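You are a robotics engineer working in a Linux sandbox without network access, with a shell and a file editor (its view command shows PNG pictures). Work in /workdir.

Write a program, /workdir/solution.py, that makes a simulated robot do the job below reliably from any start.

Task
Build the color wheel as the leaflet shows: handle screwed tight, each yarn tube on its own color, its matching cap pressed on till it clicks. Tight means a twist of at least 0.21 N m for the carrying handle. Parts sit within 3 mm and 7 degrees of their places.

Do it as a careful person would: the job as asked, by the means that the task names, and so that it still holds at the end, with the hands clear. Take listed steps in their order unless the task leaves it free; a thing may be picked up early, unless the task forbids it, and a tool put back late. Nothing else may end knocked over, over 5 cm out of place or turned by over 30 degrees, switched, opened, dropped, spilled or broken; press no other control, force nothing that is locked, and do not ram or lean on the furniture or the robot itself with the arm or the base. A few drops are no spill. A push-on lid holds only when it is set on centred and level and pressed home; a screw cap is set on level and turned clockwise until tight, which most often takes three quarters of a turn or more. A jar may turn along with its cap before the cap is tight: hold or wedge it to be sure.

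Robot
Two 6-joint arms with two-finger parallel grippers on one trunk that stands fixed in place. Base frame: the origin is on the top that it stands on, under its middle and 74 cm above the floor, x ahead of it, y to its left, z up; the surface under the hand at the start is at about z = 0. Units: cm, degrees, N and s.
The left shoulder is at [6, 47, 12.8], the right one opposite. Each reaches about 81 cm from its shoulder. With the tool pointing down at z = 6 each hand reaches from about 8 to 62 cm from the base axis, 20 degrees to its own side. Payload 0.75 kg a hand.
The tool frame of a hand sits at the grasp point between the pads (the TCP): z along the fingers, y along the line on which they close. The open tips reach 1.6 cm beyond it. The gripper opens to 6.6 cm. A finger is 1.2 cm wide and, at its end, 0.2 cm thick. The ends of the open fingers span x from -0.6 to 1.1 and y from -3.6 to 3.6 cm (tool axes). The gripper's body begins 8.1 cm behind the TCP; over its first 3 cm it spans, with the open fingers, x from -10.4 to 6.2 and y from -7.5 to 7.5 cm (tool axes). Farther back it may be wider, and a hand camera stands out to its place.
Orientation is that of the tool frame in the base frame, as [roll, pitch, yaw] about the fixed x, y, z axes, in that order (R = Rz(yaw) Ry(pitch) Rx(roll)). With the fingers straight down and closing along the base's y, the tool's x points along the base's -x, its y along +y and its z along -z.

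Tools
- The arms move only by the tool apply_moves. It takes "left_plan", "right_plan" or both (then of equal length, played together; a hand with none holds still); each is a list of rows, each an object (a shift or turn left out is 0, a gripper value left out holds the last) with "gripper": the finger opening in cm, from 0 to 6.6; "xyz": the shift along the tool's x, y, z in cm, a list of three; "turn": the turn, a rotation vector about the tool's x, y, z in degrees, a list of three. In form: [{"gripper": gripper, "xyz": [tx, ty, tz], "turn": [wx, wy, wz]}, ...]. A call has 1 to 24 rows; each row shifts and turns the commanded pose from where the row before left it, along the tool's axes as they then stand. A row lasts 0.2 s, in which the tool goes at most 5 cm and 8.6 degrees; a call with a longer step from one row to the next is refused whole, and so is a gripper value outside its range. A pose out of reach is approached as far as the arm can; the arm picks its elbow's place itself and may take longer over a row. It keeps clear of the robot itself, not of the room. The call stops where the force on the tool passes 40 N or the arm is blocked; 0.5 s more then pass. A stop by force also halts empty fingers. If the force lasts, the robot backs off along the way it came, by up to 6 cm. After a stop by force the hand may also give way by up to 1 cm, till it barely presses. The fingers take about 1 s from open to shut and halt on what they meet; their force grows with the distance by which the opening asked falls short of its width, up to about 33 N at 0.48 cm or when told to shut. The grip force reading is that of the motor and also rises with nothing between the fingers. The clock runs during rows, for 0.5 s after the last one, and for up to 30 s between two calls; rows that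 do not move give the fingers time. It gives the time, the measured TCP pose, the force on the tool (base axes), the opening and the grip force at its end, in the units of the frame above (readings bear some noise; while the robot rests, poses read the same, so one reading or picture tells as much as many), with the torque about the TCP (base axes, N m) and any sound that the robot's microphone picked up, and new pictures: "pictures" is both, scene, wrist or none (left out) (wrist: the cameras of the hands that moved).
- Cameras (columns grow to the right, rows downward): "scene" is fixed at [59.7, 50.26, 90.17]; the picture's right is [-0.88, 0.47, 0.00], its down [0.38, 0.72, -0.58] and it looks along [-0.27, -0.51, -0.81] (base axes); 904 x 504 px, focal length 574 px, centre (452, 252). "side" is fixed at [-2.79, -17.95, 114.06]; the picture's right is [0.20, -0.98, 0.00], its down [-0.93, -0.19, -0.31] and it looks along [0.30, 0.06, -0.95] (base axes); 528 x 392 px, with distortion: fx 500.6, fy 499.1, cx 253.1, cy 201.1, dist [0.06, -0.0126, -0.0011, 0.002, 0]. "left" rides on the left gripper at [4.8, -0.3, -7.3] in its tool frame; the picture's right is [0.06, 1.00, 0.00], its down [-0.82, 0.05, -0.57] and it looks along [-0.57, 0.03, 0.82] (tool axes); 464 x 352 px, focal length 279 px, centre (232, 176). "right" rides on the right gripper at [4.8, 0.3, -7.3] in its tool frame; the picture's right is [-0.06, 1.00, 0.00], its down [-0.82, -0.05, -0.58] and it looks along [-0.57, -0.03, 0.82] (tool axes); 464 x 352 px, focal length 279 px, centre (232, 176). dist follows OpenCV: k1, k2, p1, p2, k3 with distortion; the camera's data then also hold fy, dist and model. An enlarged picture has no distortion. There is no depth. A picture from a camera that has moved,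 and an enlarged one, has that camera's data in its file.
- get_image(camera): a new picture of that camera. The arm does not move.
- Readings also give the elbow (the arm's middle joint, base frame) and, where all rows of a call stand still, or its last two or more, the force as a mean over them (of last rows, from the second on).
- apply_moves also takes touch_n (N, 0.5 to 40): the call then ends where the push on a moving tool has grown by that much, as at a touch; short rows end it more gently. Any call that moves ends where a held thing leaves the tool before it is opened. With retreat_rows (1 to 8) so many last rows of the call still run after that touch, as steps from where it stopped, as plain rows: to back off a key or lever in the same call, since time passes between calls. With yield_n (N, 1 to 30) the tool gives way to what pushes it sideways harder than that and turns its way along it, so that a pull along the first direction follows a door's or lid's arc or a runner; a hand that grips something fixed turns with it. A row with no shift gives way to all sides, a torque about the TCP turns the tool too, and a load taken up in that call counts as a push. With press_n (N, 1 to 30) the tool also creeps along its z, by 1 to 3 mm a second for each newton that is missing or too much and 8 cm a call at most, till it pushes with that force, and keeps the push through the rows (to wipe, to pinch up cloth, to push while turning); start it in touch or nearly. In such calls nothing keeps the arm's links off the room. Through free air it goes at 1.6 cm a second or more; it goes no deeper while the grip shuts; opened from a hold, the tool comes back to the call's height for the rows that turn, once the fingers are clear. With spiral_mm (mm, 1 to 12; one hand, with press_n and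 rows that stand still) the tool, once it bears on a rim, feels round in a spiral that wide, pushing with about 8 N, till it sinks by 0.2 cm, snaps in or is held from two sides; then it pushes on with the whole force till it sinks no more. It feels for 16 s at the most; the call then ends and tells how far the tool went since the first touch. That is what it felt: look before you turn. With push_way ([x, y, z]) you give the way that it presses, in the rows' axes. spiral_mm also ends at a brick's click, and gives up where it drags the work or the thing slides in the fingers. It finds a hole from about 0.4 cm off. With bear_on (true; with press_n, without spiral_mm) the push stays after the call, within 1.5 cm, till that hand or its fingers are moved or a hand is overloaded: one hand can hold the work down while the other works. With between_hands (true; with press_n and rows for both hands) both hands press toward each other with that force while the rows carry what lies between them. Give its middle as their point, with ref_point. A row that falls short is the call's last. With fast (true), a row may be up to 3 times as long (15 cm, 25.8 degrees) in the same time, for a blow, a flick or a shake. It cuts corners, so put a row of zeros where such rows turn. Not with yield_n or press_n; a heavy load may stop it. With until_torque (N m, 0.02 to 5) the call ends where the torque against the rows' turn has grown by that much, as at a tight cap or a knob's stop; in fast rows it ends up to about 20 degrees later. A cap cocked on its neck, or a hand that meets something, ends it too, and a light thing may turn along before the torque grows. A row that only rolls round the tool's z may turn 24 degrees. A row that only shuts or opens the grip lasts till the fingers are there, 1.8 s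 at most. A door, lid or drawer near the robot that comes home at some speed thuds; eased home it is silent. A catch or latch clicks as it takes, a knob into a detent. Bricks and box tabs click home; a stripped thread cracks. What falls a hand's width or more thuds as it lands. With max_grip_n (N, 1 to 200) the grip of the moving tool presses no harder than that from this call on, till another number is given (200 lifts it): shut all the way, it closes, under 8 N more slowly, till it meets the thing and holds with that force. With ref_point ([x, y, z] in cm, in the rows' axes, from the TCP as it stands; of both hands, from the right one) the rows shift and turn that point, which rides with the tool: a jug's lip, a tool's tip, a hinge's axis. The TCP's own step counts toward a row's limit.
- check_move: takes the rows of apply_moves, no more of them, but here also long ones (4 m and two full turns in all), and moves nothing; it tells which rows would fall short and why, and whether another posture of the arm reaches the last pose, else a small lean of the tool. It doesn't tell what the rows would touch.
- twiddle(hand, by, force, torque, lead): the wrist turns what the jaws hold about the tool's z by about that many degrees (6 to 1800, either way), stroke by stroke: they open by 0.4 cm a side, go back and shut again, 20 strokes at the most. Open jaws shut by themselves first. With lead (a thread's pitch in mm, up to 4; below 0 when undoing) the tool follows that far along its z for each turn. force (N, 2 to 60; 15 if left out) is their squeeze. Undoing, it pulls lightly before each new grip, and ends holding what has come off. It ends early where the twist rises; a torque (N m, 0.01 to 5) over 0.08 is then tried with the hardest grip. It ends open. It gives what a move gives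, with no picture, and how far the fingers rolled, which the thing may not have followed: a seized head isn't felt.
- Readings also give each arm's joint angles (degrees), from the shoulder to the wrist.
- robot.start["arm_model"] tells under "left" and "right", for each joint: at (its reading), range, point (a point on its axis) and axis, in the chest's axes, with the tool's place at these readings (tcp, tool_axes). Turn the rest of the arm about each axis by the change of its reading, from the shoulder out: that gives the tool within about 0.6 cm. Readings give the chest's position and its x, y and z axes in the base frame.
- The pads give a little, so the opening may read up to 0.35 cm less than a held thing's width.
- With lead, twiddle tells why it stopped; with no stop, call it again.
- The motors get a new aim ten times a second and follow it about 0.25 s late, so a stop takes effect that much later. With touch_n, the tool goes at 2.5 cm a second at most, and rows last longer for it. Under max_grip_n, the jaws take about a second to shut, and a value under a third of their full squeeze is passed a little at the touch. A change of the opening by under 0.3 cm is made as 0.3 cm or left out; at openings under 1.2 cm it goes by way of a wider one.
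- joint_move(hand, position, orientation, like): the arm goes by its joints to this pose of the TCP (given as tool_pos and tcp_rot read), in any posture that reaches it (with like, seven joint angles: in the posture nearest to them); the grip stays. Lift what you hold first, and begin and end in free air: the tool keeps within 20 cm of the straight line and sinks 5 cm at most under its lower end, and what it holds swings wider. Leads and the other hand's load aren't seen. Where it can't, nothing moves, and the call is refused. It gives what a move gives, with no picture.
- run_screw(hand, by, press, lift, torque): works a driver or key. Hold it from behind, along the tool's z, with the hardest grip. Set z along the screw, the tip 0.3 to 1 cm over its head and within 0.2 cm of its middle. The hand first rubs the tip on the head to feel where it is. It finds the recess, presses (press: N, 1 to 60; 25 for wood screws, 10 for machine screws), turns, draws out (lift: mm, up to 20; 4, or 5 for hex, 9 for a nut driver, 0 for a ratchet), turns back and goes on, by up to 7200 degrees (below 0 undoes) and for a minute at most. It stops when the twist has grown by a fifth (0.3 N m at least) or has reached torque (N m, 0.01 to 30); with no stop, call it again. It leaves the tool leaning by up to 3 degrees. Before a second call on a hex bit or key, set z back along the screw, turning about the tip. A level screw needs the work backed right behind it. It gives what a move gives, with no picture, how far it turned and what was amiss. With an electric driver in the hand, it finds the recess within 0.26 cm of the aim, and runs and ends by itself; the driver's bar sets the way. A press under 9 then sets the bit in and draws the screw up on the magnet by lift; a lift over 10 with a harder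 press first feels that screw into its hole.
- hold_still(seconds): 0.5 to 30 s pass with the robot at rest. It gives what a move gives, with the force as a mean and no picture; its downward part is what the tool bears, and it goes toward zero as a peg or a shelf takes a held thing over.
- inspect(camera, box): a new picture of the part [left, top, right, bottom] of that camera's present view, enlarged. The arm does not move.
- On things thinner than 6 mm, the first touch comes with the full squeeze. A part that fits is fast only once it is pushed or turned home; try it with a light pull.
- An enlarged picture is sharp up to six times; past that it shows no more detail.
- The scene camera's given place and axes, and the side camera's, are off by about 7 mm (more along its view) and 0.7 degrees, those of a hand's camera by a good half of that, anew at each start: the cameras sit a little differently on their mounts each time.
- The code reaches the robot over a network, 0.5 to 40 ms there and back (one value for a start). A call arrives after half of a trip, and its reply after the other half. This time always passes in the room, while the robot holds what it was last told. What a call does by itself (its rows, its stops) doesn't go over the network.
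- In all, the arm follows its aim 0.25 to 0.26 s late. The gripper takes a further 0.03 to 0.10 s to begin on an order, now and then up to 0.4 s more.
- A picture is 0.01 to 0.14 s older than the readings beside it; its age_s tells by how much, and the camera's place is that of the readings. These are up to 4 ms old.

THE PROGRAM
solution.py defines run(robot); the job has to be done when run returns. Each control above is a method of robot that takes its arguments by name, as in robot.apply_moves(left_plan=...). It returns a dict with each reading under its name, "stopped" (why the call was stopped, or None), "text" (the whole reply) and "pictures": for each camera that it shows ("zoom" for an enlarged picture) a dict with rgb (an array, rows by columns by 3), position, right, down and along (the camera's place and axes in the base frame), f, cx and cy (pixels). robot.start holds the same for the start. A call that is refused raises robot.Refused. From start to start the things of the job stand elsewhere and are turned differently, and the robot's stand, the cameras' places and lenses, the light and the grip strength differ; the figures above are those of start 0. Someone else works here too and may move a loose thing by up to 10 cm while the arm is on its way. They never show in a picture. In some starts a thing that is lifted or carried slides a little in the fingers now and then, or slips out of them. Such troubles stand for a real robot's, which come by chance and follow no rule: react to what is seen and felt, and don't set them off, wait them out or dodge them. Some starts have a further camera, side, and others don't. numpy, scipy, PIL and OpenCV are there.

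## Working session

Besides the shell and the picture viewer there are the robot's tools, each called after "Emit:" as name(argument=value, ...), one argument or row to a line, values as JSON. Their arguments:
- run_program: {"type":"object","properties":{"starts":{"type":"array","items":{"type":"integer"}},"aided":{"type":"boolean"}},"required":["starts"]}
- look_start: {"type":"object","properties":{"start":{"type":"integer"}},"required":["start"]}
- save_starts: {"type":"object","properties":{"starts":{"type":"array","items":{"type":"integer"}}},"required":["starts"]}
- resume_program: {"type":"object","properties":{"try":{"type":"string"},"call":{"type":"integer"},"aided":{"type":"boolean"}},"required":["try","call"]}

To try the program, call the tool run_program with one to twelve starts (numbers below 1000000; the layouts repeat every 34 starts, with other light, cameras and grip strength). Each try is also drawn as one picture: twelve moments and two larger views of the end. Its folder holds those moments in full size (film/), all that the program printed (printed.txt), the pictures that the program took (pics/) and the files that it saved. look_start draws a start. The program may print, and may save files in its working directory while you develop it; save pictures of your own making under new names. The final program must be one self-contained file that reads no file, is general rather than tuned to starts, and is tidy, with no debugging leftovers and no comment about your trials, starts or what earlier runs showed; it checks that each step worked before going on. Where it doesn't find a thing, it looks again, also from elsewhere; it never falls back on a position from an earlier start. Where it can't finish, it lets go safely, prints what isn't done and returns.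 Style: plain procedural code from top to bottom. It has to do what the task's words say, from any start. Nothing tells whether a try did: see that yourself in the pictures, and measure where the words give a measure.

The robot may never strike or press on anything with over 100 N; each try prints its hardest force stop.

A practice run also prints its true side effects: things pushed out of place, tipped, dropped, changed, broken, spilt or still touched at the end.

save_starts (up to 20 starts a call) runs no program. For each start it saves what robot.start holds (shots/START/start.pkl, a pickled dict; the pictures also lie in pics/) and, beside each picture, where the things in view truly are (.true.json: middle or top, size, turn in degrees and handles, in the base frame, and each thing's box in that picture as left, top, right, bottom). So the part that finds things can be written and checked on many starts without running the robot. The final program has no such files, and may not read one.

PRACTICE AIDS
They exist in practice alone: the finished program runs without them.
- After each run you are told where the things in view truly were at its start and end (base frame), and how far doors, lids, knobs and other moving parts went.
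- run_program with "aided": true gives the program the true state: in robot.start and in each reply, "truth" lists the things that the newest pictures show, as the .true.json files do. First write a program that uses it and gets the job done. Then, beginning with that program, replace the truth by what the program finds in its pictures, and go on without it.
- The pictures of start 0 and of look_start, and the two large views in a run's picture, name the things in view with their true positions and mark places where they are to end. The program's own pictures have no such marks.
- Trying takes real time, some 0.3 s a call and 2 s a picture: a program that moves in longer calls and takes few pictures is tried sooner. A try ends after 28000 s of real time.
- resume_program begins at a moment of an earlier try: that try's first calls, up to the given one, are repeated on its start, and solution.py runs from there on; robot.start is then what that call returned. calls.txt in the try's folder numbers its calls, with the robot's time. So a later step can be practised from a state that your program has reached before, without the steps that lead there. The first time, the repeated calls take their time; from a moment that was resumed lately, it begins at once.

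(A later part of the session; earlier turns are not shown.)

View /workdir/view/s1.png

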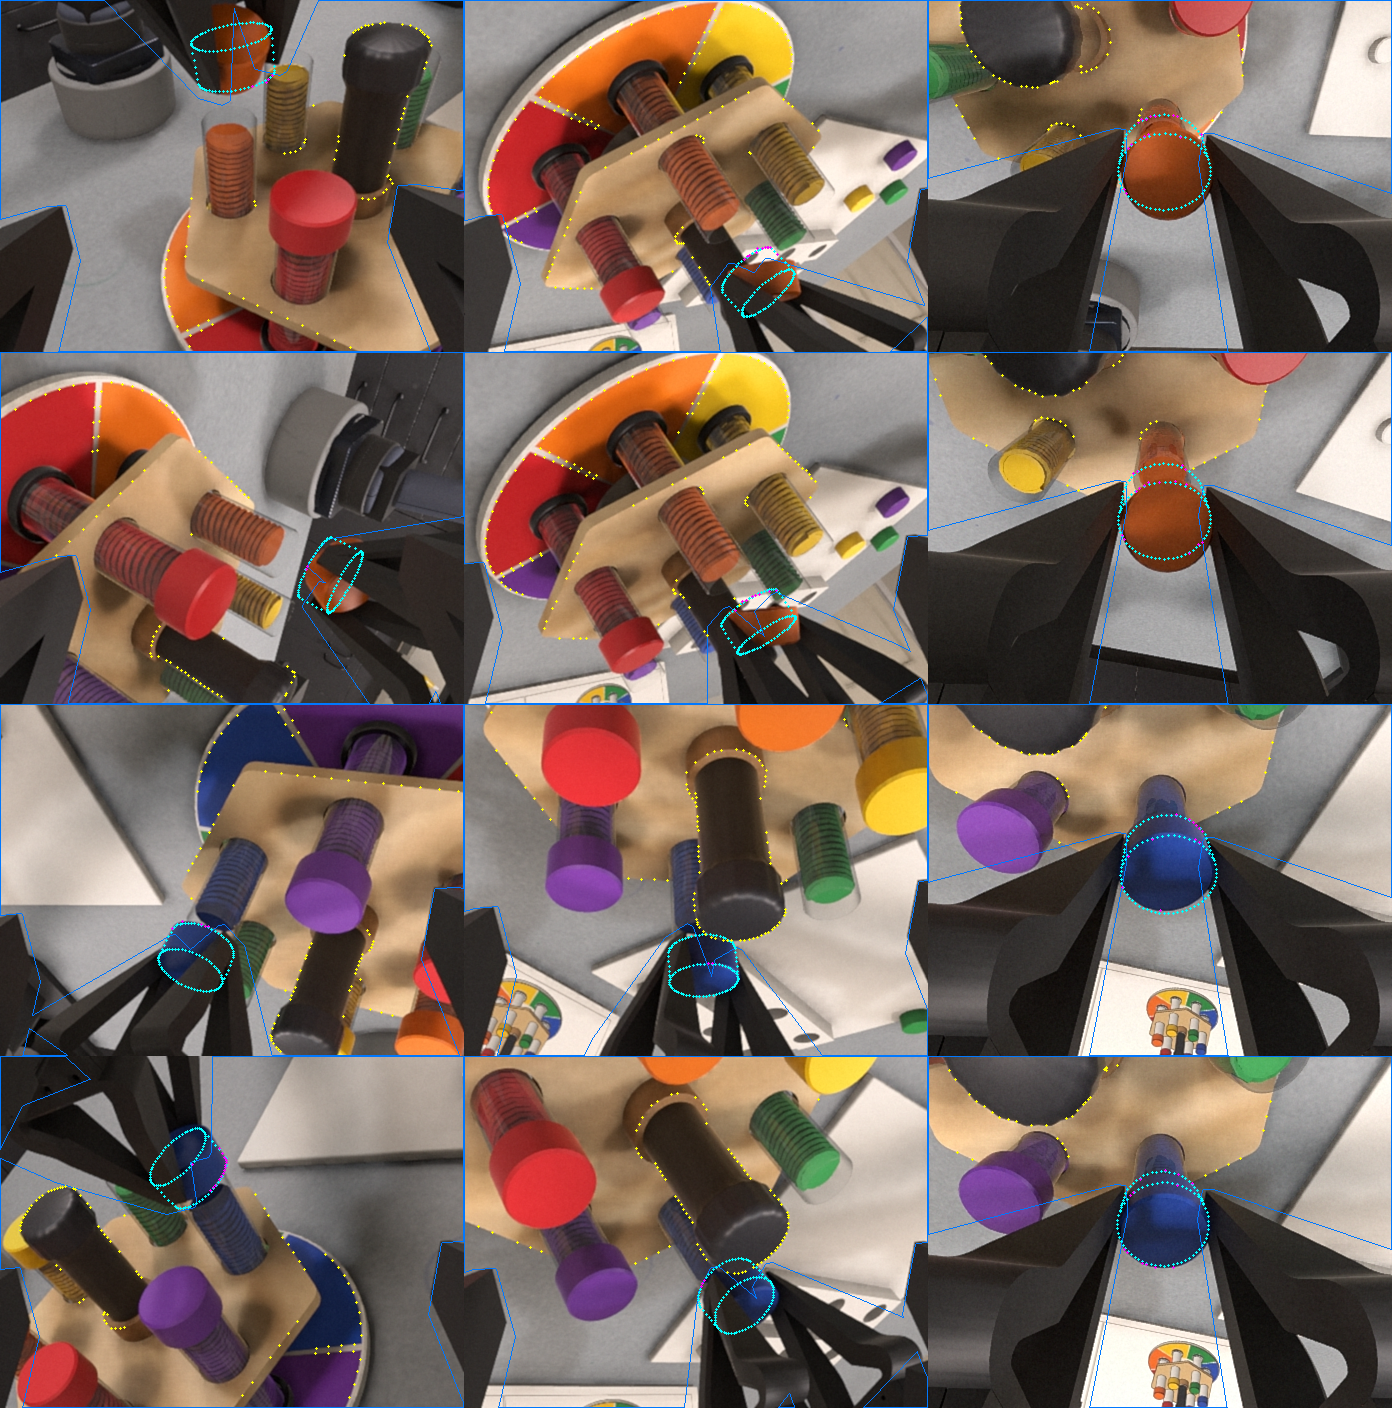

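```bash
cd /workdir; cat src/10_geom.py src/20_motion.py src/30_camera.py
```

```text
import itertools
import math
import re
from types import SimpleNamespace as Record

import cv2
import numpy as np
from scipy.optimize import least_squares
from scipy.signal import fftconvolve
from scipy.spatial.distance import cdist
from scipy.spatial.transform import Rotation

# ---------------------------------------------------------------- the robot (cm, degrees)

SHOULDER = {'left': np.array([6, 47, 12.8]), 'right': np.array([6, -47, 12.8])}
JOINT_SIGN = {'left': np.array([-1, 1, 1, -1, 1, -1.]), 'right': np.ones(6)}
UPPER_ARM, FOREARM, HAND, ELBOW_BEND = 30.585, 30.0, 19.972, 11.227
JOINT_LOW = np.array([-175, -104, 2, -175, -105, -175.])
JOINT_HIGH = np.array([175, 70, 178, 175, 126, 175.])
PARKED = np.array([0, -35, 100, 0, 100, 0.])
OPEN = 6.6
UP = np.array([0, 0, 1.])


class Trouble(Exception):
    """A step went wrong in a way that a fresh attempt may mend."""


# ---------------------------------------------------------------- geometry

def rot_y(angle):
    c, s = math.cos(math.radians(angle)), math.sin(math.radians(angle))
    return np.array([[c, 0, s], [0, 1, 0], [-s, 0, c]])


def rot_z(angle):
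    c, s = math.cos(math.radians(angle)), math.sin(math.radians(angle))
    return np.array([[c, -s, 0], [s, c, 0], [0, 0, 1]])


def turn_matrix(vector):
    return cv2.Rodrigues(np.radians(np.asarray(vector, float)))[0]


def turn_vector(matrix):
    return Rotation.from_matrix(matrix).as_rotvec(degrees=True)


def wrap(angle, period=360):
    return (angle + period / 2) % period - period / 2


def norm(v):
    return float(np.linalg.norm(v))


def unit(v):
    return v / np.maximum(np.linalg.norm(v, axis=-1, keepdims=True), 1e-9)


def heading(v):
    return math.degrees(math.atan2(v[1], v[0]))


def direction(angle):
    return rot_z(angle)[:, 0]


def angle_between(a, b):
    return math.degrees(math.acos(np.clip(unit(a) @ unit(b), -1, 1)))


def turn_onto(a, b):
    """The shortest rotation that takes direction a to direction b."""
    axis = np.cross(a, b)
    if norm(axis) < 1e-9:
        axis = np.cross(a, [0.3, 0.8, 0.5])
    return turn_matrix(unit(axis) * angle_between(a, b))


def at_height(point, z):
    return np.array([point[0], point[1], z], float)


# ---------------------------------------------------------------- kinematics

def skeleton(q):
    """Elbow, wrist, TCP (from the shoulder) and tool axes at joint angles q."""
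    waist = rot_z(q[0])
    elbow = UPPER_ARM * waist @ rot_y(q[1] + ELBOW_BEND)[:, 2]
    fore = waist @ rot_y(q[1] + q[2])
    wrist = elbow + FOREARM * fore[:, 2]
    axes = fore @ rot_z(q[3]) @ rot_y(q[4]) @ rot_z(q[5])
    return elbow, wrist, wrist + HAND * axes[:, 2], axes


def forward(shoulder, q):
    _, _, tcp, axes = skeleton(q)
    return shoulder + tcp, axes


def inverse(shoulder, p, axes, near=None):
    """Joint angles for a tool pose, or None; the wrist bends downward unless near says otherwise."""
    w = p - HAND * axes[:, 2] - shoulder
    d = norm(w)
    if not 8 < d < UPPER_ARM + FOREARM - 0.01:
        return None
    line = math.degrees(math.atan2(math.hypot(w[0], w[1]), w[2]))
    upper = line - math.degrees(math.acos((UPPER_ARM ** 2 + d * d - FOREARM ** 2) / (2 * UPPER_ARM * d)))
    fore = line + math.degrees(math.acos((FOREARM ** 2 + d * d - UPPER_ARM ** 2) / (2 * FOREARM * d)))
    m = (rot_z(heading(w)) @ rot_y(fore)).T @ axes
    q = np.array([heading(w), upper - ELBOW_BEND, fore - upper + ELBOW_BEND, heading(m[:, 2]),
                  math.degrees(math.acos(min(1, max(-1, m[2, 2])))), heading([-m[2, 0], m[2, 1]])])
    if near is None:
        return q
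    flipped = np.array([*q[:3], q[3] + 180, -q[4], q[5] + 180])
    q, flipped = near + wrap(q - near), near + wrap(flipped - near)
    return q if np.abs(q - near).sum() <= np.abs(flipped - near).sum() else flipped


def comfortable(q, margin=6):
    """Whether a posture keeps away from the joint limits and from a straight elbow or wrist."""
    return (q is not None and bool(np.all(q > JOINT_LOW + margin) and np.all(q < JOINT_HIGH - margin))
            and q[2] > 21 + 2.5 * margin and abs(q[3]) < 116 - margin
            and 12 + margin < q[4] < 126 - margin + 22 * min(0, math.cos(math.radians(q[5]))))


def strain(q):
    """How awkward a posture is, from 0 to a few units."""
    return (q[3] / 90) ** 2 + (q[5] / 160) ** 4 + max(0, (55 - q[2]) / 20) ** 2 + max(0, (40 - q[4]) / 20) ** 2


def tool_down(yaw, lean=0.0):
    """Tool axes with the camera toward the heading yaw; a lean tips the hand's body that way too."""
    return rot_z(yaw) @ rot_y(lean) @ np.diag([1., -1, -1])


def weight_torques(q):
    """What the arm's own weight loads each joint with (N m)."""
    elbow, wrist, _, axes = skeleton(q)
    side = rot_z(q[0])[:, 1]
    fore = (wrist - elbow) / FOREARM
    hinge = axes @ rot_z(-q[5])[:, 1]
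    moment = 0.35 * 3 * axes[:, 2] + 0.6 * (11 * axes[:, 2] - 2.5 * axes[:, 0])
    about_elbow = moment + 1.41 * FOREARM * fore
    about_shoulder = about_elbow + 2.24 * elbow
    pull = [0.0981 * np.array([-m[1], m[0], 0]) for m in (about_shoulder, about_elbow, moment)]
    return np.array([0, pull[0] @ side, pull[1] @ side, pull[2] @ fore, pull[2] @ hinge, 0])


# ---------------------------------------------------------------- moving an arm
#
# An arm's record holds its motor readings (motors), the pose last commanded (aim) and its
# calibration (error); q, p and axes are the true joint angles and tool pose that follow.

ERROR_SPREAD = np.array([1.0, 1.0, 1.0, 2.0, 2.0, 2.0,      # joint zeros
                         0.25, 0.25, 0.15,                  # shoulder
                         0.4, 0.4, 0.4, 0.35, 0.35, 0.2,    # camera place and turn
                         0.01])                             # focal length
SLACK = np.array([0.07, 0.2, 0.3, 0.15, 0.3, 0.4])          # smaller setbacks don't reverse a joint


def new_arm(robot, name):
    arm = Record(robot=robot, name=name, error=np.zeros(len(ERROR_SPREAD)), side=np.ones(6),
                 band=np.array([0.22, 0.15, 0.45, 0.15, 0.13, 0.28]), balance=np.ones(3), held=None, other=None,
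                 stance=None, clicks=0, first_picture=robot.start['pictures'][name])
    take_readings(arm, robot.start)
    arm.aim = arm.motors - sag(arm.motors)
    return arm


def shoulder_of(arm):
    return SHOULDER[arm.name] + arm.error[6:9]


def joints_for(arm, p, axes, near=None):
    return inverse(shoulder_of(arm), p, axes, near)


def pose_at(arm, q):
    return forward(shoulder_of(arm), q)


def take_readings(arm, reply):
    key = arm.name + '_'
    joints = np.delete(np.array(reply[key + 'joint angles'], float), 2) * JOINT_SIGN[arm.name]
    axes = Rotation.from_euler('xyz', reply[key + 'tcp_rot'], degrees=True).as_matrix()
    finer = inverse(SHOULDER[arm.name], np.array(reply[key + 'tool_pos']), axes, joints)
    arm.motors = finer if finer is not None and np.abs(finer - joints).max() < 1 else joints
    arm.width = reply[key + 'gripper_width']
    arm.force = np.array(reply.get(key + 'mean force', reply[key + 'contact_force']), float)
    arm.torque = np.array(reply[key + 'wrist_torque'], float)
    update_pose(arm)


def update_pose(arm):
    arm.q = arm.motors + arm.error[:6]
    arm.p, arm.axes = pose_at(arm, arm.q)
    if arm.held:
        arm.held.part.p, arm.held.part.axes = arm.p + arm.axes @ arm.held.p, arm.axes @ arm.held.axes


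def sag(q):
    return weight_torques(q) * [0, 0.135, 0.15, 0.8, 0.2, 0]


def resting_aim(arm, q):
    """The aim under which the joints rest at q, given their weight and the way they last turned."""
    band = arm.band + np.abs(weight_torques(q)) * [0, 0.075, 0, 0, 0, 0]
    return q - sag(q) + arm.side * band


def play(arm, rows, **options):
    try:
        reply = arm.robot.apply_moves(**{arm.name + '_plan': rows}, **options)
    except arm.robot.Refused as refusal:
        raise Trouble(f'a move of the {arm.name} arm was refused: {refusal}') from None
    take_readings(arm, reply)
    take_readings(arm.other, reply)
    arm.clicks += len(re.findall('heard.*(snap|click)', reply['text']))
    return reply


def rows_to(arm, aims):
    """Rows that lead the commanded pose through these motor angles."""
    rows = []
    p, axes = forward(0, arm.aim)
    for aim in aims:
        p1, axes1 = forward(0, aim)
        rows.append({'xyz': (axes.T @ (p1 - p)).tolist(), 'turn': turn_vector(axes.T @ axes1).tolist()})
        p, axes = p1, axes1
    return rows


def aims_for(arm, goals):
    """Motor aims that bring the joints through these angles."""
    aims, farthest = [], arm.motors
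    for goal in goals:
        arm.side = np.where((goal - farthest) * arm.side < -SLACK, -arm.side, arm.side)
        farthest = np.where((goal - farthest) * arm.side > 0, goal, farthest)
        aims.append(resting_aim(arm, goal))
    return aims


def pace(path, step, turn):
    """Points along a joint path, at most step cm and turn degrees apart and closer at both ends."""
    poses = [forward(0, q) for q in path]
    cost = [max(norm(b[0] - a[0]) / step, norm(turn_vector(a[1].T @ b[1])) / turn, 1e-6)
            for a, b in zip(poses, poses[1:])]
    along = np.concatenate([[0], np.cumsum(cost)])
    if along[-1] <= 0.4:
        return [path[-1]]
    count = max(2, math.ceil(along[-1] + 1.1))
    weights = np.ones(count)
    weights[0], weights[-1] = 0.55, 0.35
    marks = np.cumsum(weights) / weights.sum() * along[-1]
    path = np.array(path)
    return list(np.stack([np.interp(marks, along, path[:, j]) for j in range(6)], 1))


def too_long(rows, times=1):
    return any(norm(row['xyz']) > 4.9 * times or norm(row['turn']) > 8.4 * times for row in rows)


def follow(arm, path, step=3.0, turn=6.0, grip=None, rest=0, free=True, **options):
    """Run along a path of true joint angles; a move through free air also teaches where the aim lies."""
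    goals = [q - arm.error[:6] for q in pace([arm.q] + list(path), step, turn)]
    former_side = arm.side
    aims = aims_for(arm, goals)
    while too_long(rows_to(arm, aims), 1 if options else 3):
        aims = [aim for before, after in zip([arm.aim] + aims, aims) for aim in ((before + after) / 2, after)]
    aims += [aims[-1]] * rest
    for first in range(0, len(aims), 24):
        rows = rows_to(arm, aims[first:first + 24])
        if grip is not None and first == 0:
            rows[0]['gripper'] = grip
        reply = play(arm, rows, **options, **({'fast': True} if too_long(rows) else {}))
        if reply['stopped']:
            arm.aim = arm.motors - sag(arm.motors)
            if 'until_torque' in options:
                return reply
            raise Trouble(f'the {arm.name} arm was stopped: {reply["stopped"]}')
        arm.aim = aims[first + len(rows) - 1]
    if free:
        beyond = arm.motors - goals[-1]
        arm.band = np.clip(arm.band - 0.1 * (arm.side != former_side) * np.clip(beyond * arm.side, -0.4, 0.4), 0, 1)
        arm.aim = arm.aim + beyond - 0.35 * np.clip(beyond, -0.4, 0.4)
    return reply


def straight_path(arm, p, axes, start=None):
    """Joint angles along the straight line to a pose, or None where it leaves the arm's reach."""
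    q = arm.q if start is None else start
    p0, axes0 = pose_at(arm, q)
    turn = turn_vector(axes0.T @ axes)
    count = max(1, math.ceil(norm(p - p0) / 1.5), math.ceil(norm(turn) / 6))
    path = []
    for t in np.arange(1, count + 1) / count:
        q = joints_for(arm, p0 + t * (p - p0), axes0 @ turn_matrix(t * turn), q)
        if q is None or np.any(q < JOINT_LOW + 2) or np.any(q > JOINT_HIGH - 2):
            return None
        path.append(q)
    return path


def glide(arm, p, axes=None, **options):
    path = straight_path(arm, p, arm.axes if axes is None else axes)
    if path is None:
        raise Trouble(f'the {arm.name} arm does not reach {np.round(p, 1)}')
    return follow(arm, path, **options)


def set_grip(arm, width, force=None):
    options = {} if force is None else {'max_grip_n': force}
    return play(arm, [{'gripper': width}], **options)


# ---------------------------------------------------------------- pictures

COLORS = ('red', 'orange', 'yellow', 'green', 'blue', 'purple')    # clockwise round the wheel
TUBE_ORDER = ('red', 'orange', 'yellow', 'purple', 'blue', 'green')
HUES = np.array([357, 22, 48, 131, 224, 274.])
HUE_WIDTHS = np.array([15, 12, 12, 40, 26, 28.])
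CAMERA_PLACE = {'left': np.array([4.75, -0.285, -7.25]), 'right': np.array([4.75, 0.285, -7.25])}
CAMERA_AXES = {'left': rot_z(176.55) @ rot_y(35.1) @ rot_z(-90), 'right': rot_z(-176.55) @ rot_y(35.1) @ rot_z(-90)}


def as_view(picture):
    axes = np.stack([picture['right'], picture['down'], picture['along']], 1)
    return Record(rgb=picture['rgb'], place=np.array(picture['position'], float), axes=axes, f=picture['f'],
                  centre=np.array([picture['cx'], picture['cy']]), hand=None, balance=np.ones(3),
                  hsv=None, smooth=None, labels=None, free=None, likeness={})


def hand_camera(name, error, q):
    """Place and axes of a hand's camera at the true joint angles q."""
    p, axes = forward(SHOULDER[name] + error[6:9], q)
    return p + axes @ (CAMERA_PLACE[name] + error[9:12]), axes @ turn_matrix(error[12:15]) @ CAMERA_AXES[name]


def apply_calibration(view, error):
    q = view.motors + error[:6]
    view.place, view.axes = hand_camera(view.hand, error, q)
    view.tool = forward(SHOULDER[view.hand] + error[6:9], q)
    view.f = view.given_f * (1 + error[15])


def hand_view(arm, picture):
    view = as_view(picture)
    axes = Rotation.from_matrix(view.axes @ CAMERA_AXES[arm.name].T).as_matrix()
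    motors = inverse(SHOULDER[arm.name], view.place - axes @ CAMERA_PLACE[arm.name], axes, arm.motors)
    view.motors = arm.motors if motors is None else motors
    view.hand, view.given_f, view.width, view.balance = arm.name, view.f, arm.width, arm.balance
    apply_calibration(view, arm.error)
    return view


def look(arm):
    return hand_view(arm, arm.robot.get_image(camera=arm.name)['pictures'][arm.name])


def project(view, points):
    local = (np.asarray(points, float) - view.place) @ view.axes
    return view.centre + view.f * local[..., :2] / np.maximum(local[..., 2:], 0.5)


def rays(view, pixels):
    flat = (np.asarray(pixels, float) - view.centre) / view.f
    return unit(np.concatenate([flat, np.ones_like(flat[..., :1])], -1) @ view.axes.T)


def on_level(view, pixels, z):
    d = rays(view, pixels)
    return view.place + d * (z - view.place[2]) / np.minimum(d[..., 2:], -0.02)


def in_picture(view, pixels, border=2):
    return np.all((pixels > border) & (pixels < np.array(view.rgb.shape[1::-1]) - border), -1)


def sample(image, pixels, nearest=False, outside=None):
    grid = np.clip(pixels - 0.5, -1e4, 1e4).astype(np.float32).reshape(len(pixels), -1, 2)
    border = {'borderMode': cv2.BORDER_REPLICATE} if outside is None else {'borderValue': outside}
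    values = cv2.remap(image, grid, None, cv2.INTER_NEAREST if nearest else cv2.INTER_LINEAR, **border)
    return values.reshape(pixels.shape[:-1] + image.shape[2:])


def level_grid(centre, half, cell, z):
    """Points of a level square; rows run along x and columns along y."""
    steps = np.arange(-round(half / cell), round(half / cell) + 1) * cell
    x, y = np.meshgrid(centre[0] + steps, centre[1] + steps, indexing='ij')
    return np.stack([x, y, np.full(x.shape, float(z))], -1)


def hsv_of(view):
    if view.hsv is None:
        view.hsv = cv2.cvtColor((view.rgb * view.balance / 255).astype(np.float32), cv2.COLOR_RGB2HSV)
    return view.hsv


def white_balance(views):
    """Factors for red, green and blue that make the nearly grey pixels of these views grey."""
    pixels = np.concatenate([view.rgb[::4, ::4].reshape(-1, 3) for view in views]).astype(float)
    grey = pixels[(pixels.min(1) > 0.72 * pixels.max(1)) & (pixels.min(1) > 90) & (pixels.max(1) < 250)]
    return np.median(grey.mean(1, keepdims=True) / grey, 0) * [0.99, 1, 1.01]


def smoothed(view):
    if view.smooth is None:
        view.smooth = cv2.GaussianBlur(np.sqrt(view.rgb.astype(np.float32) / 255), (0, 0), 0.7) * 1.5
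    return view.smooth


def color_labels(view):
    """For each pixel the number of the wheel color that it shows, or -1."""
    if view.labels is None:
        hsv = hsv_of(view)
        table = np.abs(wrap(np.arange(361)[:, None] - HUES)).argmin(1).astype(np.int16)
        view.labels = table[hsv[..., 0].astype(int)]
        view.labels[(hsv[..., 1] < 0.36) | (hsv[..., 2] < 0.15)] = -1
    return view.labels


def image_normals(view, points, tangents, outward):
    """Pixels of edge points and the unit normals of the edges there, on the outward side."""
    pixels = project(view, points)
    t = unit(project(view, points + 0.01 * tangents) - pixels)
    normals = np.stack([t[:, 1], -t[:, 0]], 1)
    side = ((project(view, points + 0.01 * outward) - pixels) * normals).sum(1)
    return pixels, normals * np.where(side < 0, -1, 1)[:, None]


def strongest_rise(image, pixels, normals, reach):
    """Where the image rises most along each normal, and by how much per pixel."""
    steps = np.arange(-reach - 1, reach + 1.01, 0.5)
    profile = sample(image, pixels[:, None] + steps[None, :, None] * normals[:, None])
    rise = profile[:, 2:] - profile[:, :-2]
    best = rise[:, 1:-1].argmax(1) + 1
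    before, peak, after = (rise[np.arange(len(pixels)), best + k] for k in (-1, 0, 1))
    shift = np.clip(0.5 * (before - after) / np.minimum(before - 2 * peak + after, -1e-6), -1, 1)
    return pixels + (steps[1:-1][best] + 0.5 * shift)[:, None] * normals, peak


def moved_view(view, change):
    return Record(**{**vars(view), 'place': view.place + change[:3], 'axes': turn_matrix(change[3:]) @ view.axes})
```

```bash
cd /workdir; cat src/40_wheel.py src/50_parts.py
```

```text
# ---------------------------------------------------------------- the wheel base
#
# The wheel's pose is its middle (x, y) and the heading of its red sector.

WHEEL_RADIUS, WHEEL_TOP, RING_CIRCLE = 10.5, 1.0, 6.2
POST_TOP, STUD_TOP = 7.1, 8.5


def wheel_pattern():
    """Points on the sectors' edges, with the outward normal and the sector's number."""
    rows = []
    for k in range(6):
        for angle in np.linspace(-26, 26, 14):
            rows.append([*10.27 * direction(angle - 60 * k), *direction(angle - 60 * k), k])
        for angle in np.linspace(-22, 22, 6):
            rows.append([*3.59 * direction(angle - 60 * k), *-direction(angle - 60 * k), k])
        for side in (-1, 1):
            line = rot_z(side * 28.75 - 60 * k)
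            rows += [[*r * line[:, 0], *side * line[:, 1], k] for r in np.linspace(4, 9.9, 10)]
    rows = np.array(rows)
    return rows[:, :3], rows[:, 3:6], rows[:, 6].astype(int)


SECTOR_POINTS, SECTOR_NORMALS, SECTOR_NUMBERS = wheel_pattern()


def on_wheel(wheel, points, z=WHEEL_TOP):
    return np.asarray(points) @ rot_z(wheel[2]).T + at_height(wheel, z)


def spot_wheel(view, around, half):
    """The wheel's rough pose from the run of its colors, and the share of it that showed."""
    cell = 0.35
    grid = level_grid(around, half + WHEEL_RADIUS, cell, WHEEL_TOP)
    labels = sample(color_labels(view), project(view, grid), nearest=True, outside=-1)
    phase = np.where(labels >= 0, np.exp(1j * np.radians(60 * labels)), 0)
    disc = level_grid((0, 0), WHEEL_RADIUS, cell, 0)
    r = np.hypot(disc[..., 0], disc[..., 1])
    template = np.exp(1j * np.arctan2(disc[..., 1], disc[..., 0])) * ((r > 3.6) & (r < 10.3))
    match = fftconvolve(phase, template[::-1, ::-1], 'same') / np.abs(template).sum()
    best = np.unravel_index(np.abs(match).argmax(), match.shape)
    return np.array([*grid[best][:2], np.degrees(np.angle(match[best]))]), abs(match[best])


def sector_edges(view, wheel, reach):
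    """Sector edges found near where the pose puts them: pattern points, pixels and normals."""
    outward = SECTOR_NORMALS @ rot_z(wheel[2]).T
    pixels, normals = image_normals(view, on_wheel(wheel, SECTOR_POINTS), np.cross(outward, UP), outward)
    whiteness = cv2.GaussianBlur(view.rgb.min(2).astype(np.float32), (0, 0), 0.6)
    found, rise = strongest_rise(whiteness, pixels, normals, reach)
    inside = sample(color_labels(view), found - 2.5 * normals, nearest=True, outside=-1)
    good = in_picture(view, found, 4) & (rise > 10) & (inside == SECTOR_NUMBERS)
    return SECTOR_POINTS[good], found[good], normals[good]


def edge_misses(view, wheel, edges):
    points, found, normals = edges
    return ((project(view, on_wheel(wheel, points)) - found) * normals).sum(1)


def match_pattern(view, around):
    """Sector edges and the wheel's rough pose in a view whose own pose is still uncertain."""
    wheel, share = spot_wheel(view, around, 12)
    if share < 0.3:
        return None
    for reach in (10, 6, 3, 2):
        edges = sector_edges(view, wheel, reach)
        if len(edges[0]) < 90:
            return None
        fit = least_squares(lambda x: edge_misses(moved_view(view, x), wheel, edges), np.zeros(6),
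                            loss='cauchy', f_scale=reach / 8, max_nfev=12)
        view = moved_view(view, fit.x)
    return (edges, wheel) if np.median(np.abs(fit.fun)) < 0.6 else None


def solve_calibration(arms, sightings, wheel):
    """Fit both arms' errors and the wheel's pose to all sightings; gives each one's median miss."""
    size = len(ERROR_SPREAD)

    def misses(x):
        errors = {arm.name: x[k * size:(k + 1) * size] * ERROR_SPREAD for k, arm in enumerate(arms)}
        for view, _ in sightings:
            apply_calibration(view, errors[view.hand])
        return [edge_misses(view, x[-3:], edges) for view, edges in sightings]

    def residuals(x):
        return np.concatenate([np.concatenate(misses(x)) / 0.9, x[:-3]])

    x = np.concatenate([arm.error / ERROR_SPREAD for arm in arms] + [wheel])
    x = least_squares(residuals, x, max_nfev=8).x
    x = least_squares(residuals, x, loss='soft_l1', f_scale=1.0, max_nfev=12).x
    for k, arm in enumerate(arms):
        arm.error = x[k * size:(k + 1) * size] * ERROR_SPREAD
        update_pose(arm)
    return x[-3:], [np.median(np.abs(m)) for m in misses(x)]


def telling_postures(arm, wheel, count, allowed):
    """Postures that look at the wheel and together tell most about the arm's errors."""
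    rng = np.random.default_rng(0)
    middle = at_height(wheel, WHEEL_TOP)
    marks = middle + 10 * np.array([direction(a) for a in range(0, 360, 60)])
    options = []
    for _ in range(4000):
        gaze = rot_z(rng.uniform(-180, 180)) @ rot_y(180 + rng.uniform(0, 45)) @ rot_z(rng.uniform(-180, 180))
        axes = gaze @ rot_y(35)
        place = middle - 2 * gaze[:, 0] - rng.uniform(24, 34) * gaze[:, 2]
        q = joints_for(arm, place - axes @ CAMERA_PLACE[arm.name], axes)
        if comfortable(q) and abs(q[5]) < 150 and allowed(q):
            options.append(q)
            if len(options) == 70:
                break

    def seen(q, error):
        place, axes = hand_camera(arm.name, error, q + error[:6])
        local = (marks - place) @ axes
        return (280 * (1 + error[15]) * local[:, :2] / local[:, 2:]).ravel()

    slopes = [np.stack([seen(q, e) - seen(q, 0 * e) for e in np.diag(ERROR_SPREAD)], 1) / 0.4 for q in options]
    known, chosen = np.eye(len(ERROR_SPREAD)), []
    while options and len(chosen) < count:
        best = int(np.argmax([np.linalg.slogdet(known + s.T @ s)[1] for s in slopes]))
        slope = slopes.pop(best)
        known += slope.T @ slope
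        chosen.append(options.pop(best))
    return sorted(chosen, key=lambda q: q[5])



# ---------------------------------------------------------------- the parts and their poses
#
# A part's z axis points up when it is in place; the plate's x axis points at one of its holes.
# Shapes are coaxial cylinders: radius, lower end, upper end.

BODY = {'tube': [(1.25, -4.75, 4.75)], 'cap': [(1.55, -0.8, 0.8)], 'spacer': [(1.5, -2.1, 2.1)],
        'handle': [(1.3, -3.3, 1.6), (1.6, 1.6, 3.3)], 'plate': [(9.4, -1.0, -0.4), (1.6, -0.4, 1.0)]}
VISIBLE = {**BODY, 'spacer': [(1.47, -2.07, 2.07)], 'tube': [(1.08, -4.35, 3.98)], 'cap': [(1.545, -0.8, 0.68)],
           'handle': [(1.3, -3.3, 1.35), (1.57, 1.95, 3.2)]}
HOLE_RADIUS, PLATE_APOTHEM, PLATE_FACE = 1.305, 8.33, -0.4
FINGER_OUTLINE = np.array([[x, y, z] for z, xs, ys in ((1.75, (-0.35, 0.9), (0.0, 0.35)), (-3, (-2.1, 2.2), (0.35, 2.7)),
                                                       (-5, (-2.95, 2.95), (0.5, 3.2))) for x in xs for y in ys])


def new_part(kind, color, p=None, axes=None):
    """A part; while it is lost it has no pose but a last place. Shunned are the grasps that have failed on it."""
    return Record(kind=kind, color=color, name=kind if color is None else f'{color} {kind}', p=p, axes=axes,
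                  done=False, fastened=False, oriented=False, rechecked=False, last=None, shunned=[], false_leads=[])


def axes_along(up):
    return turn_onto(UP, unit(up))


def circle(radius, z, angles):
    """Points, tangents and outward directions round a circle."""
    a = np.radians(angles)
    outward = np.stack([np.cos(a), np.sin(a), 0 * a], 1)
    return radius * outward + z * UP, np.cross(UP, outward), outward


def cylinder_edges(radius, low, high, eye):
    """Edges of a cylinder as seen from eye: points, tangents, outward ways and whether on the outline."""
    apart = math.hypot(eye[0], eye[1])
    half = math.degrees(math.acos(radius / apart)) if apart > radius else 0
    angles = np.arange(-177, 180, 6.)
    side_seen = np.abs(angles) < half
    pieces = []
    for z, sign in ((low, -1), (high, 1)):
        face_seen = (eye[2] - z) * sign > 0
        points, tangents, outward = circle(radius, z, heading(eye) + angles)
        keep = side_seen | face_seen
        pieces.append([x[keep] for x in (points, tangents, outward + sign * UP, side_seen ^ face_seen)])
    heights = np.arange(low + 0.15, high - 0.1, 0.25)[:, None]
    for side in (-half, half) if half > 20 else ():
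        outward = direction(heading(eye) + side) + 0 * heights
        pieces.append([radius * outward + heights * UP, UP + 0 * heights, outward, heights[:, 0] < np.inf])
    return pieces


def plate_edges(eye):
    pieces = []
    for k in range(6):
        middle = RING_CIRCLE * direction(60 * k)
        points, tangents, outward = circle(HOLE_RADIUS, PLATE_FACE, np.arange(0, 360, 15.))
        pieces.append([points + middle, tangents, -outward, outward @ (eye - middle) > 0])
        along = np.linspace(-3.8, 3.8, 12)[:, None]
        out, way = direction(60 * k) + 0 * along, direction(60 * k + 90) + 0 * along
        pieces.append([PLATE_APOTHEM * out + along * way + PLATE_FACE * UP, way, out, out @ eye < PLATE_APOTHEM + 3])
    points, tangents, outward = circle(*BODY['plate'][1][::2], np.arange(0, 360, 10.))
    return pieces + [[points, tangents, outward, points[:, 0] > np.inf]]


def cylinder_gaps(local, radius, low, high):
    """Signed distance of points (in a cylinder's own frame) from its surface."""
    side = np.hypot(local[..., 0], local[..., 1]) - radius
    end = np.abs(local[..., 2] - (low + high) / 2) - (high - low) / 2
    return np.hypot(np.maximum(side, 0), np.maximum(end, 0)) + np.minimum(np.maximum(side, end), 0)


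def sight_blocked(eye, points, radius, low, high):
    """Whether the lines from eye to the points pass through a cylinder; all in its own frame."""
    d = points - eye
    a = np.maximum((d[..., :2] ** 2).sum(-1), 1e-9)
    nearest = -(d[..., :2] @ eye[:2]) / a
    depth = np.sqrt(np.maximum(nearest ** 2 - (eye[:2] @ eye[:2] - radius ** 2) / a, 0))
    climb = np.where(np.abs(d[..., 2]) < 1e-9, 1e-9, d[..., 2])
    ends = (low - eye[2]) / climb, (high - eye[2]) / climb
    enter = np.maximum(np.maximum(nearest - depth, np.minimum(*ends)), 0)
    return enter < np.minimum(np.minimum(nearest + depth, np.maximum(*ends)), 1)


def hidden_by(part, eye, points, grow=0.0, shapes=BODY):
    eye, points = (eye - part.p) @ part.axes, (points - part.p) @ part.axes
    return np.any([sight_blocked(eye, points, r + grow, low - grow, high + grow)
                   for r, low, high in shapes[part.kind]], 0)


def open_area(view):
    """The pixels that the camera's own fingers leave free."""
    if view.free is None:
        view.free = np.ones(view.rgb.shape[:2], np.uint8)
        for side in (-1, 1) if view.hand else ():
            corners = (FINGER_OUTLINE + [0, view.width / 2 - 0.08, 0]) * [1, side, 1]
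            pixels = project(view, view.tool[0] + corners @ view.tool[1].T)
            cv2.fillConvexPoly(view.free, cv2.convexHull(np.round(pixels).astype(np.int32)), 0)
    return view.free


def likeness(view, part):
    """How much each pixel looks like the part's material, from 0 to 1."""
    key = part.color or part.kind
    if key not in view.likeness:
        hue, saturation, value = np.moveaxis(hsv_of(view), -1, 0)
        if part.color:
            near = np.exp(-(wrap(hue - HUES[COLORS.index(part.color)]) / HUE_WIDTHS[COLORS.index(part.color)]) ** 4)
            image = near * np.clip((saturation - 0.1) / 0.6, 0, 1) * np.clip(value / 0.15, 0, 1)
        elif part.kind == 'plate':
            image = np.exp(-(wrap(hue - 35) / 15) ** 4) * np.clip((saturation - 0.07) / 0.2, 0, 1)
        else:
            image = np.clip(np.log(0.75 / (value + 0.02)) / 1.4, 0, 1)
        view.likeness[key] = cv2.GaussianBlur(image.astype(np.float32), (0, 0), 0.7)
    return view.likeness[key]


def strongest_change(view, pixels, normals, reach):
    """The nearest strong change of color along each normal, whichever way it goes."""
    steps = np.arange(-reach - 1, reach + 1.01, 0.5)
    profile = sample(smoothed(view), pixels[:, None] + steps[None, :, None] * normals[:, None])
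    change = np.linalg.norm(profile[:, 2:] - profile[:, :-2], axis=-1)
    best = (change * np.exp(-0.5 * (steps[1:-1] / reach) ** 2))[:, 1:-1].argmax(1) + 1
    before, peak, after = (change[np.arange(len(pixels)), best + k] for k in (-1, 0, 1))
    shift = np.clip(0.5 * (before - after) / np.minimum(before - 2 * peak + after, -1e-6), -1, 1)
    return pixels + (steps[1:-1][best] + 0.5 * shift)[:, None] * normals, peak * (peak >= np.maximum(before, after))


def find_edges(view, part, reach, others):
    """Edges of a part within reach cm of its pose: its own points, their pixels, normals and how many were sought."""
    eye = (view.place - part.p) @ part.axes
    pieces = plate_edges(eye) if part.kind == 'plate' else [
        piece for shape in VISIBLE[part.kind] for piece in cylinder_edges(*shape, eye)]
    local, tangents, outward, outline = (np.concatenate(x) for x in zip(*pieces))
    points = part.p + local @ part.axes.T
    pixels, normals = image_normals(view, points, tangents @ part.axes.T, outward @ part.axes.T)
    keep = in_picture(view, pixels, 4) & (sample(open_area(view), pixels, True, 0) > 0)
    if part.kind == 'plate':
        keep &= ~sight_blocked(eye, local, 1.7, -0.3, 0.9) | (local[:, 2] > 0)
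    else:
        keep &= ~hidden_by(part, view.place, points, -0.03, VISIBLE)
    for other in others:
        keep &= ~hidden_by(other, view.place, points, 0.1)
    if part.kind == 'tube':     # at a grazing angle the wall mirrors and hides the yarn
        keep &= (np.abs(unit(eye - local)[:, 2]) < 0.88) | (local[:, 2] * np.sign(eye[2]) > 3.3)
    if part.kind == 'handle':   # a cone joins its shaft and knob
        keep &= np.abs(local[:, 2] - 1.65) > 0.35
    exact = reach < 0.12 and part.kind != 'tube'
    keep &= outline | (exact and part.kind in ('cap', 'plate'))
    if keep.sum() < 3:
        return np.zeros((0, 3)), np.zeros((0, 2)), np.zeros((0, 2)), 0
    local, pixels, normals = local[keep], pixels[keep], normals[keep]
    reach = max(2, round(reach * view.f / norm(eye)))
    if exact:
        found, rise = strongest_change(view, pixels, normals, reach)
        good = rise > 0.025
    else:
        found, rise = strongest_rise(-likeness(view, part), pixels, normals, reach)
        good = rise > 0.04
    good &= sample(open_area(view), found, True, 0) > 0
    return local[good], found[good], normals[good], len(local)


def softened(misses, reach):
    """Misses weighted so that the far ones count for little."""
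    return 0.5 * np.sign(misses) * np.sqrt(np.log1p((4 * misses / reach) ** 2))


def fit_pose(part, views, others=(), reaches=(0.8, 0.4, 0.2, 0.1, 0.06), belief=None):
    """Move a part's pose onto its edges in the views; gives the share of them that agree with it.

    belief(p, axes) gives the weighted misses of what else is known about the pose."""
    share = 0.0
    for reach in reaches:
        edges = [find_edges(view, part, reach, others) for view in views]
        if sum(len(e[0]) for e in edges) < 15:
            return 0.0
        scales = [norm(view.place - part.p) / view.f for view in views]

        def pose(x):
            return part.p + x[:3], turn_matrix(x[3:] * 10) @ part.axes

        def misses(x):
            p, axes = pose(x)
            return np.concatenate([((project(view, p + local @ axes.T) - found) * normals).sum(1) * scale
                                   for view, scale, (local, found, normals, _) in zip(views, scales, edges)])

        def residuals(x):
            return np.concatenate([softened(misses(x), reach), x / 1.5, belief(*pose(x)) if belief else []])

        x = least_squares(residuals, np.zeros(6), max_nfev=10).x
        share = (np.abs(misses(x)) < 0.05 + max(scales)).sum() / sum(e[3] for e in edges)
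        part.p, part.axes = pose(x)
    return share


def presence(part, views, others):
    """The share of a part's outline along which its color does end, roughly where its pose says."""
    hits, sought = 0, 0
    for view in views:
        local, found, _, count = find_edges(view, part, 0.3, others)
        misses = np.linalg.norm(project(view, part.p + local @ part.axes.T) - found, axis=1)
        hits, sought = hits + (misses < 1 + 0.13 * view.f / norm(view.place - part.p)).sum(), sought + count
    return hits / (sought + 3)
```

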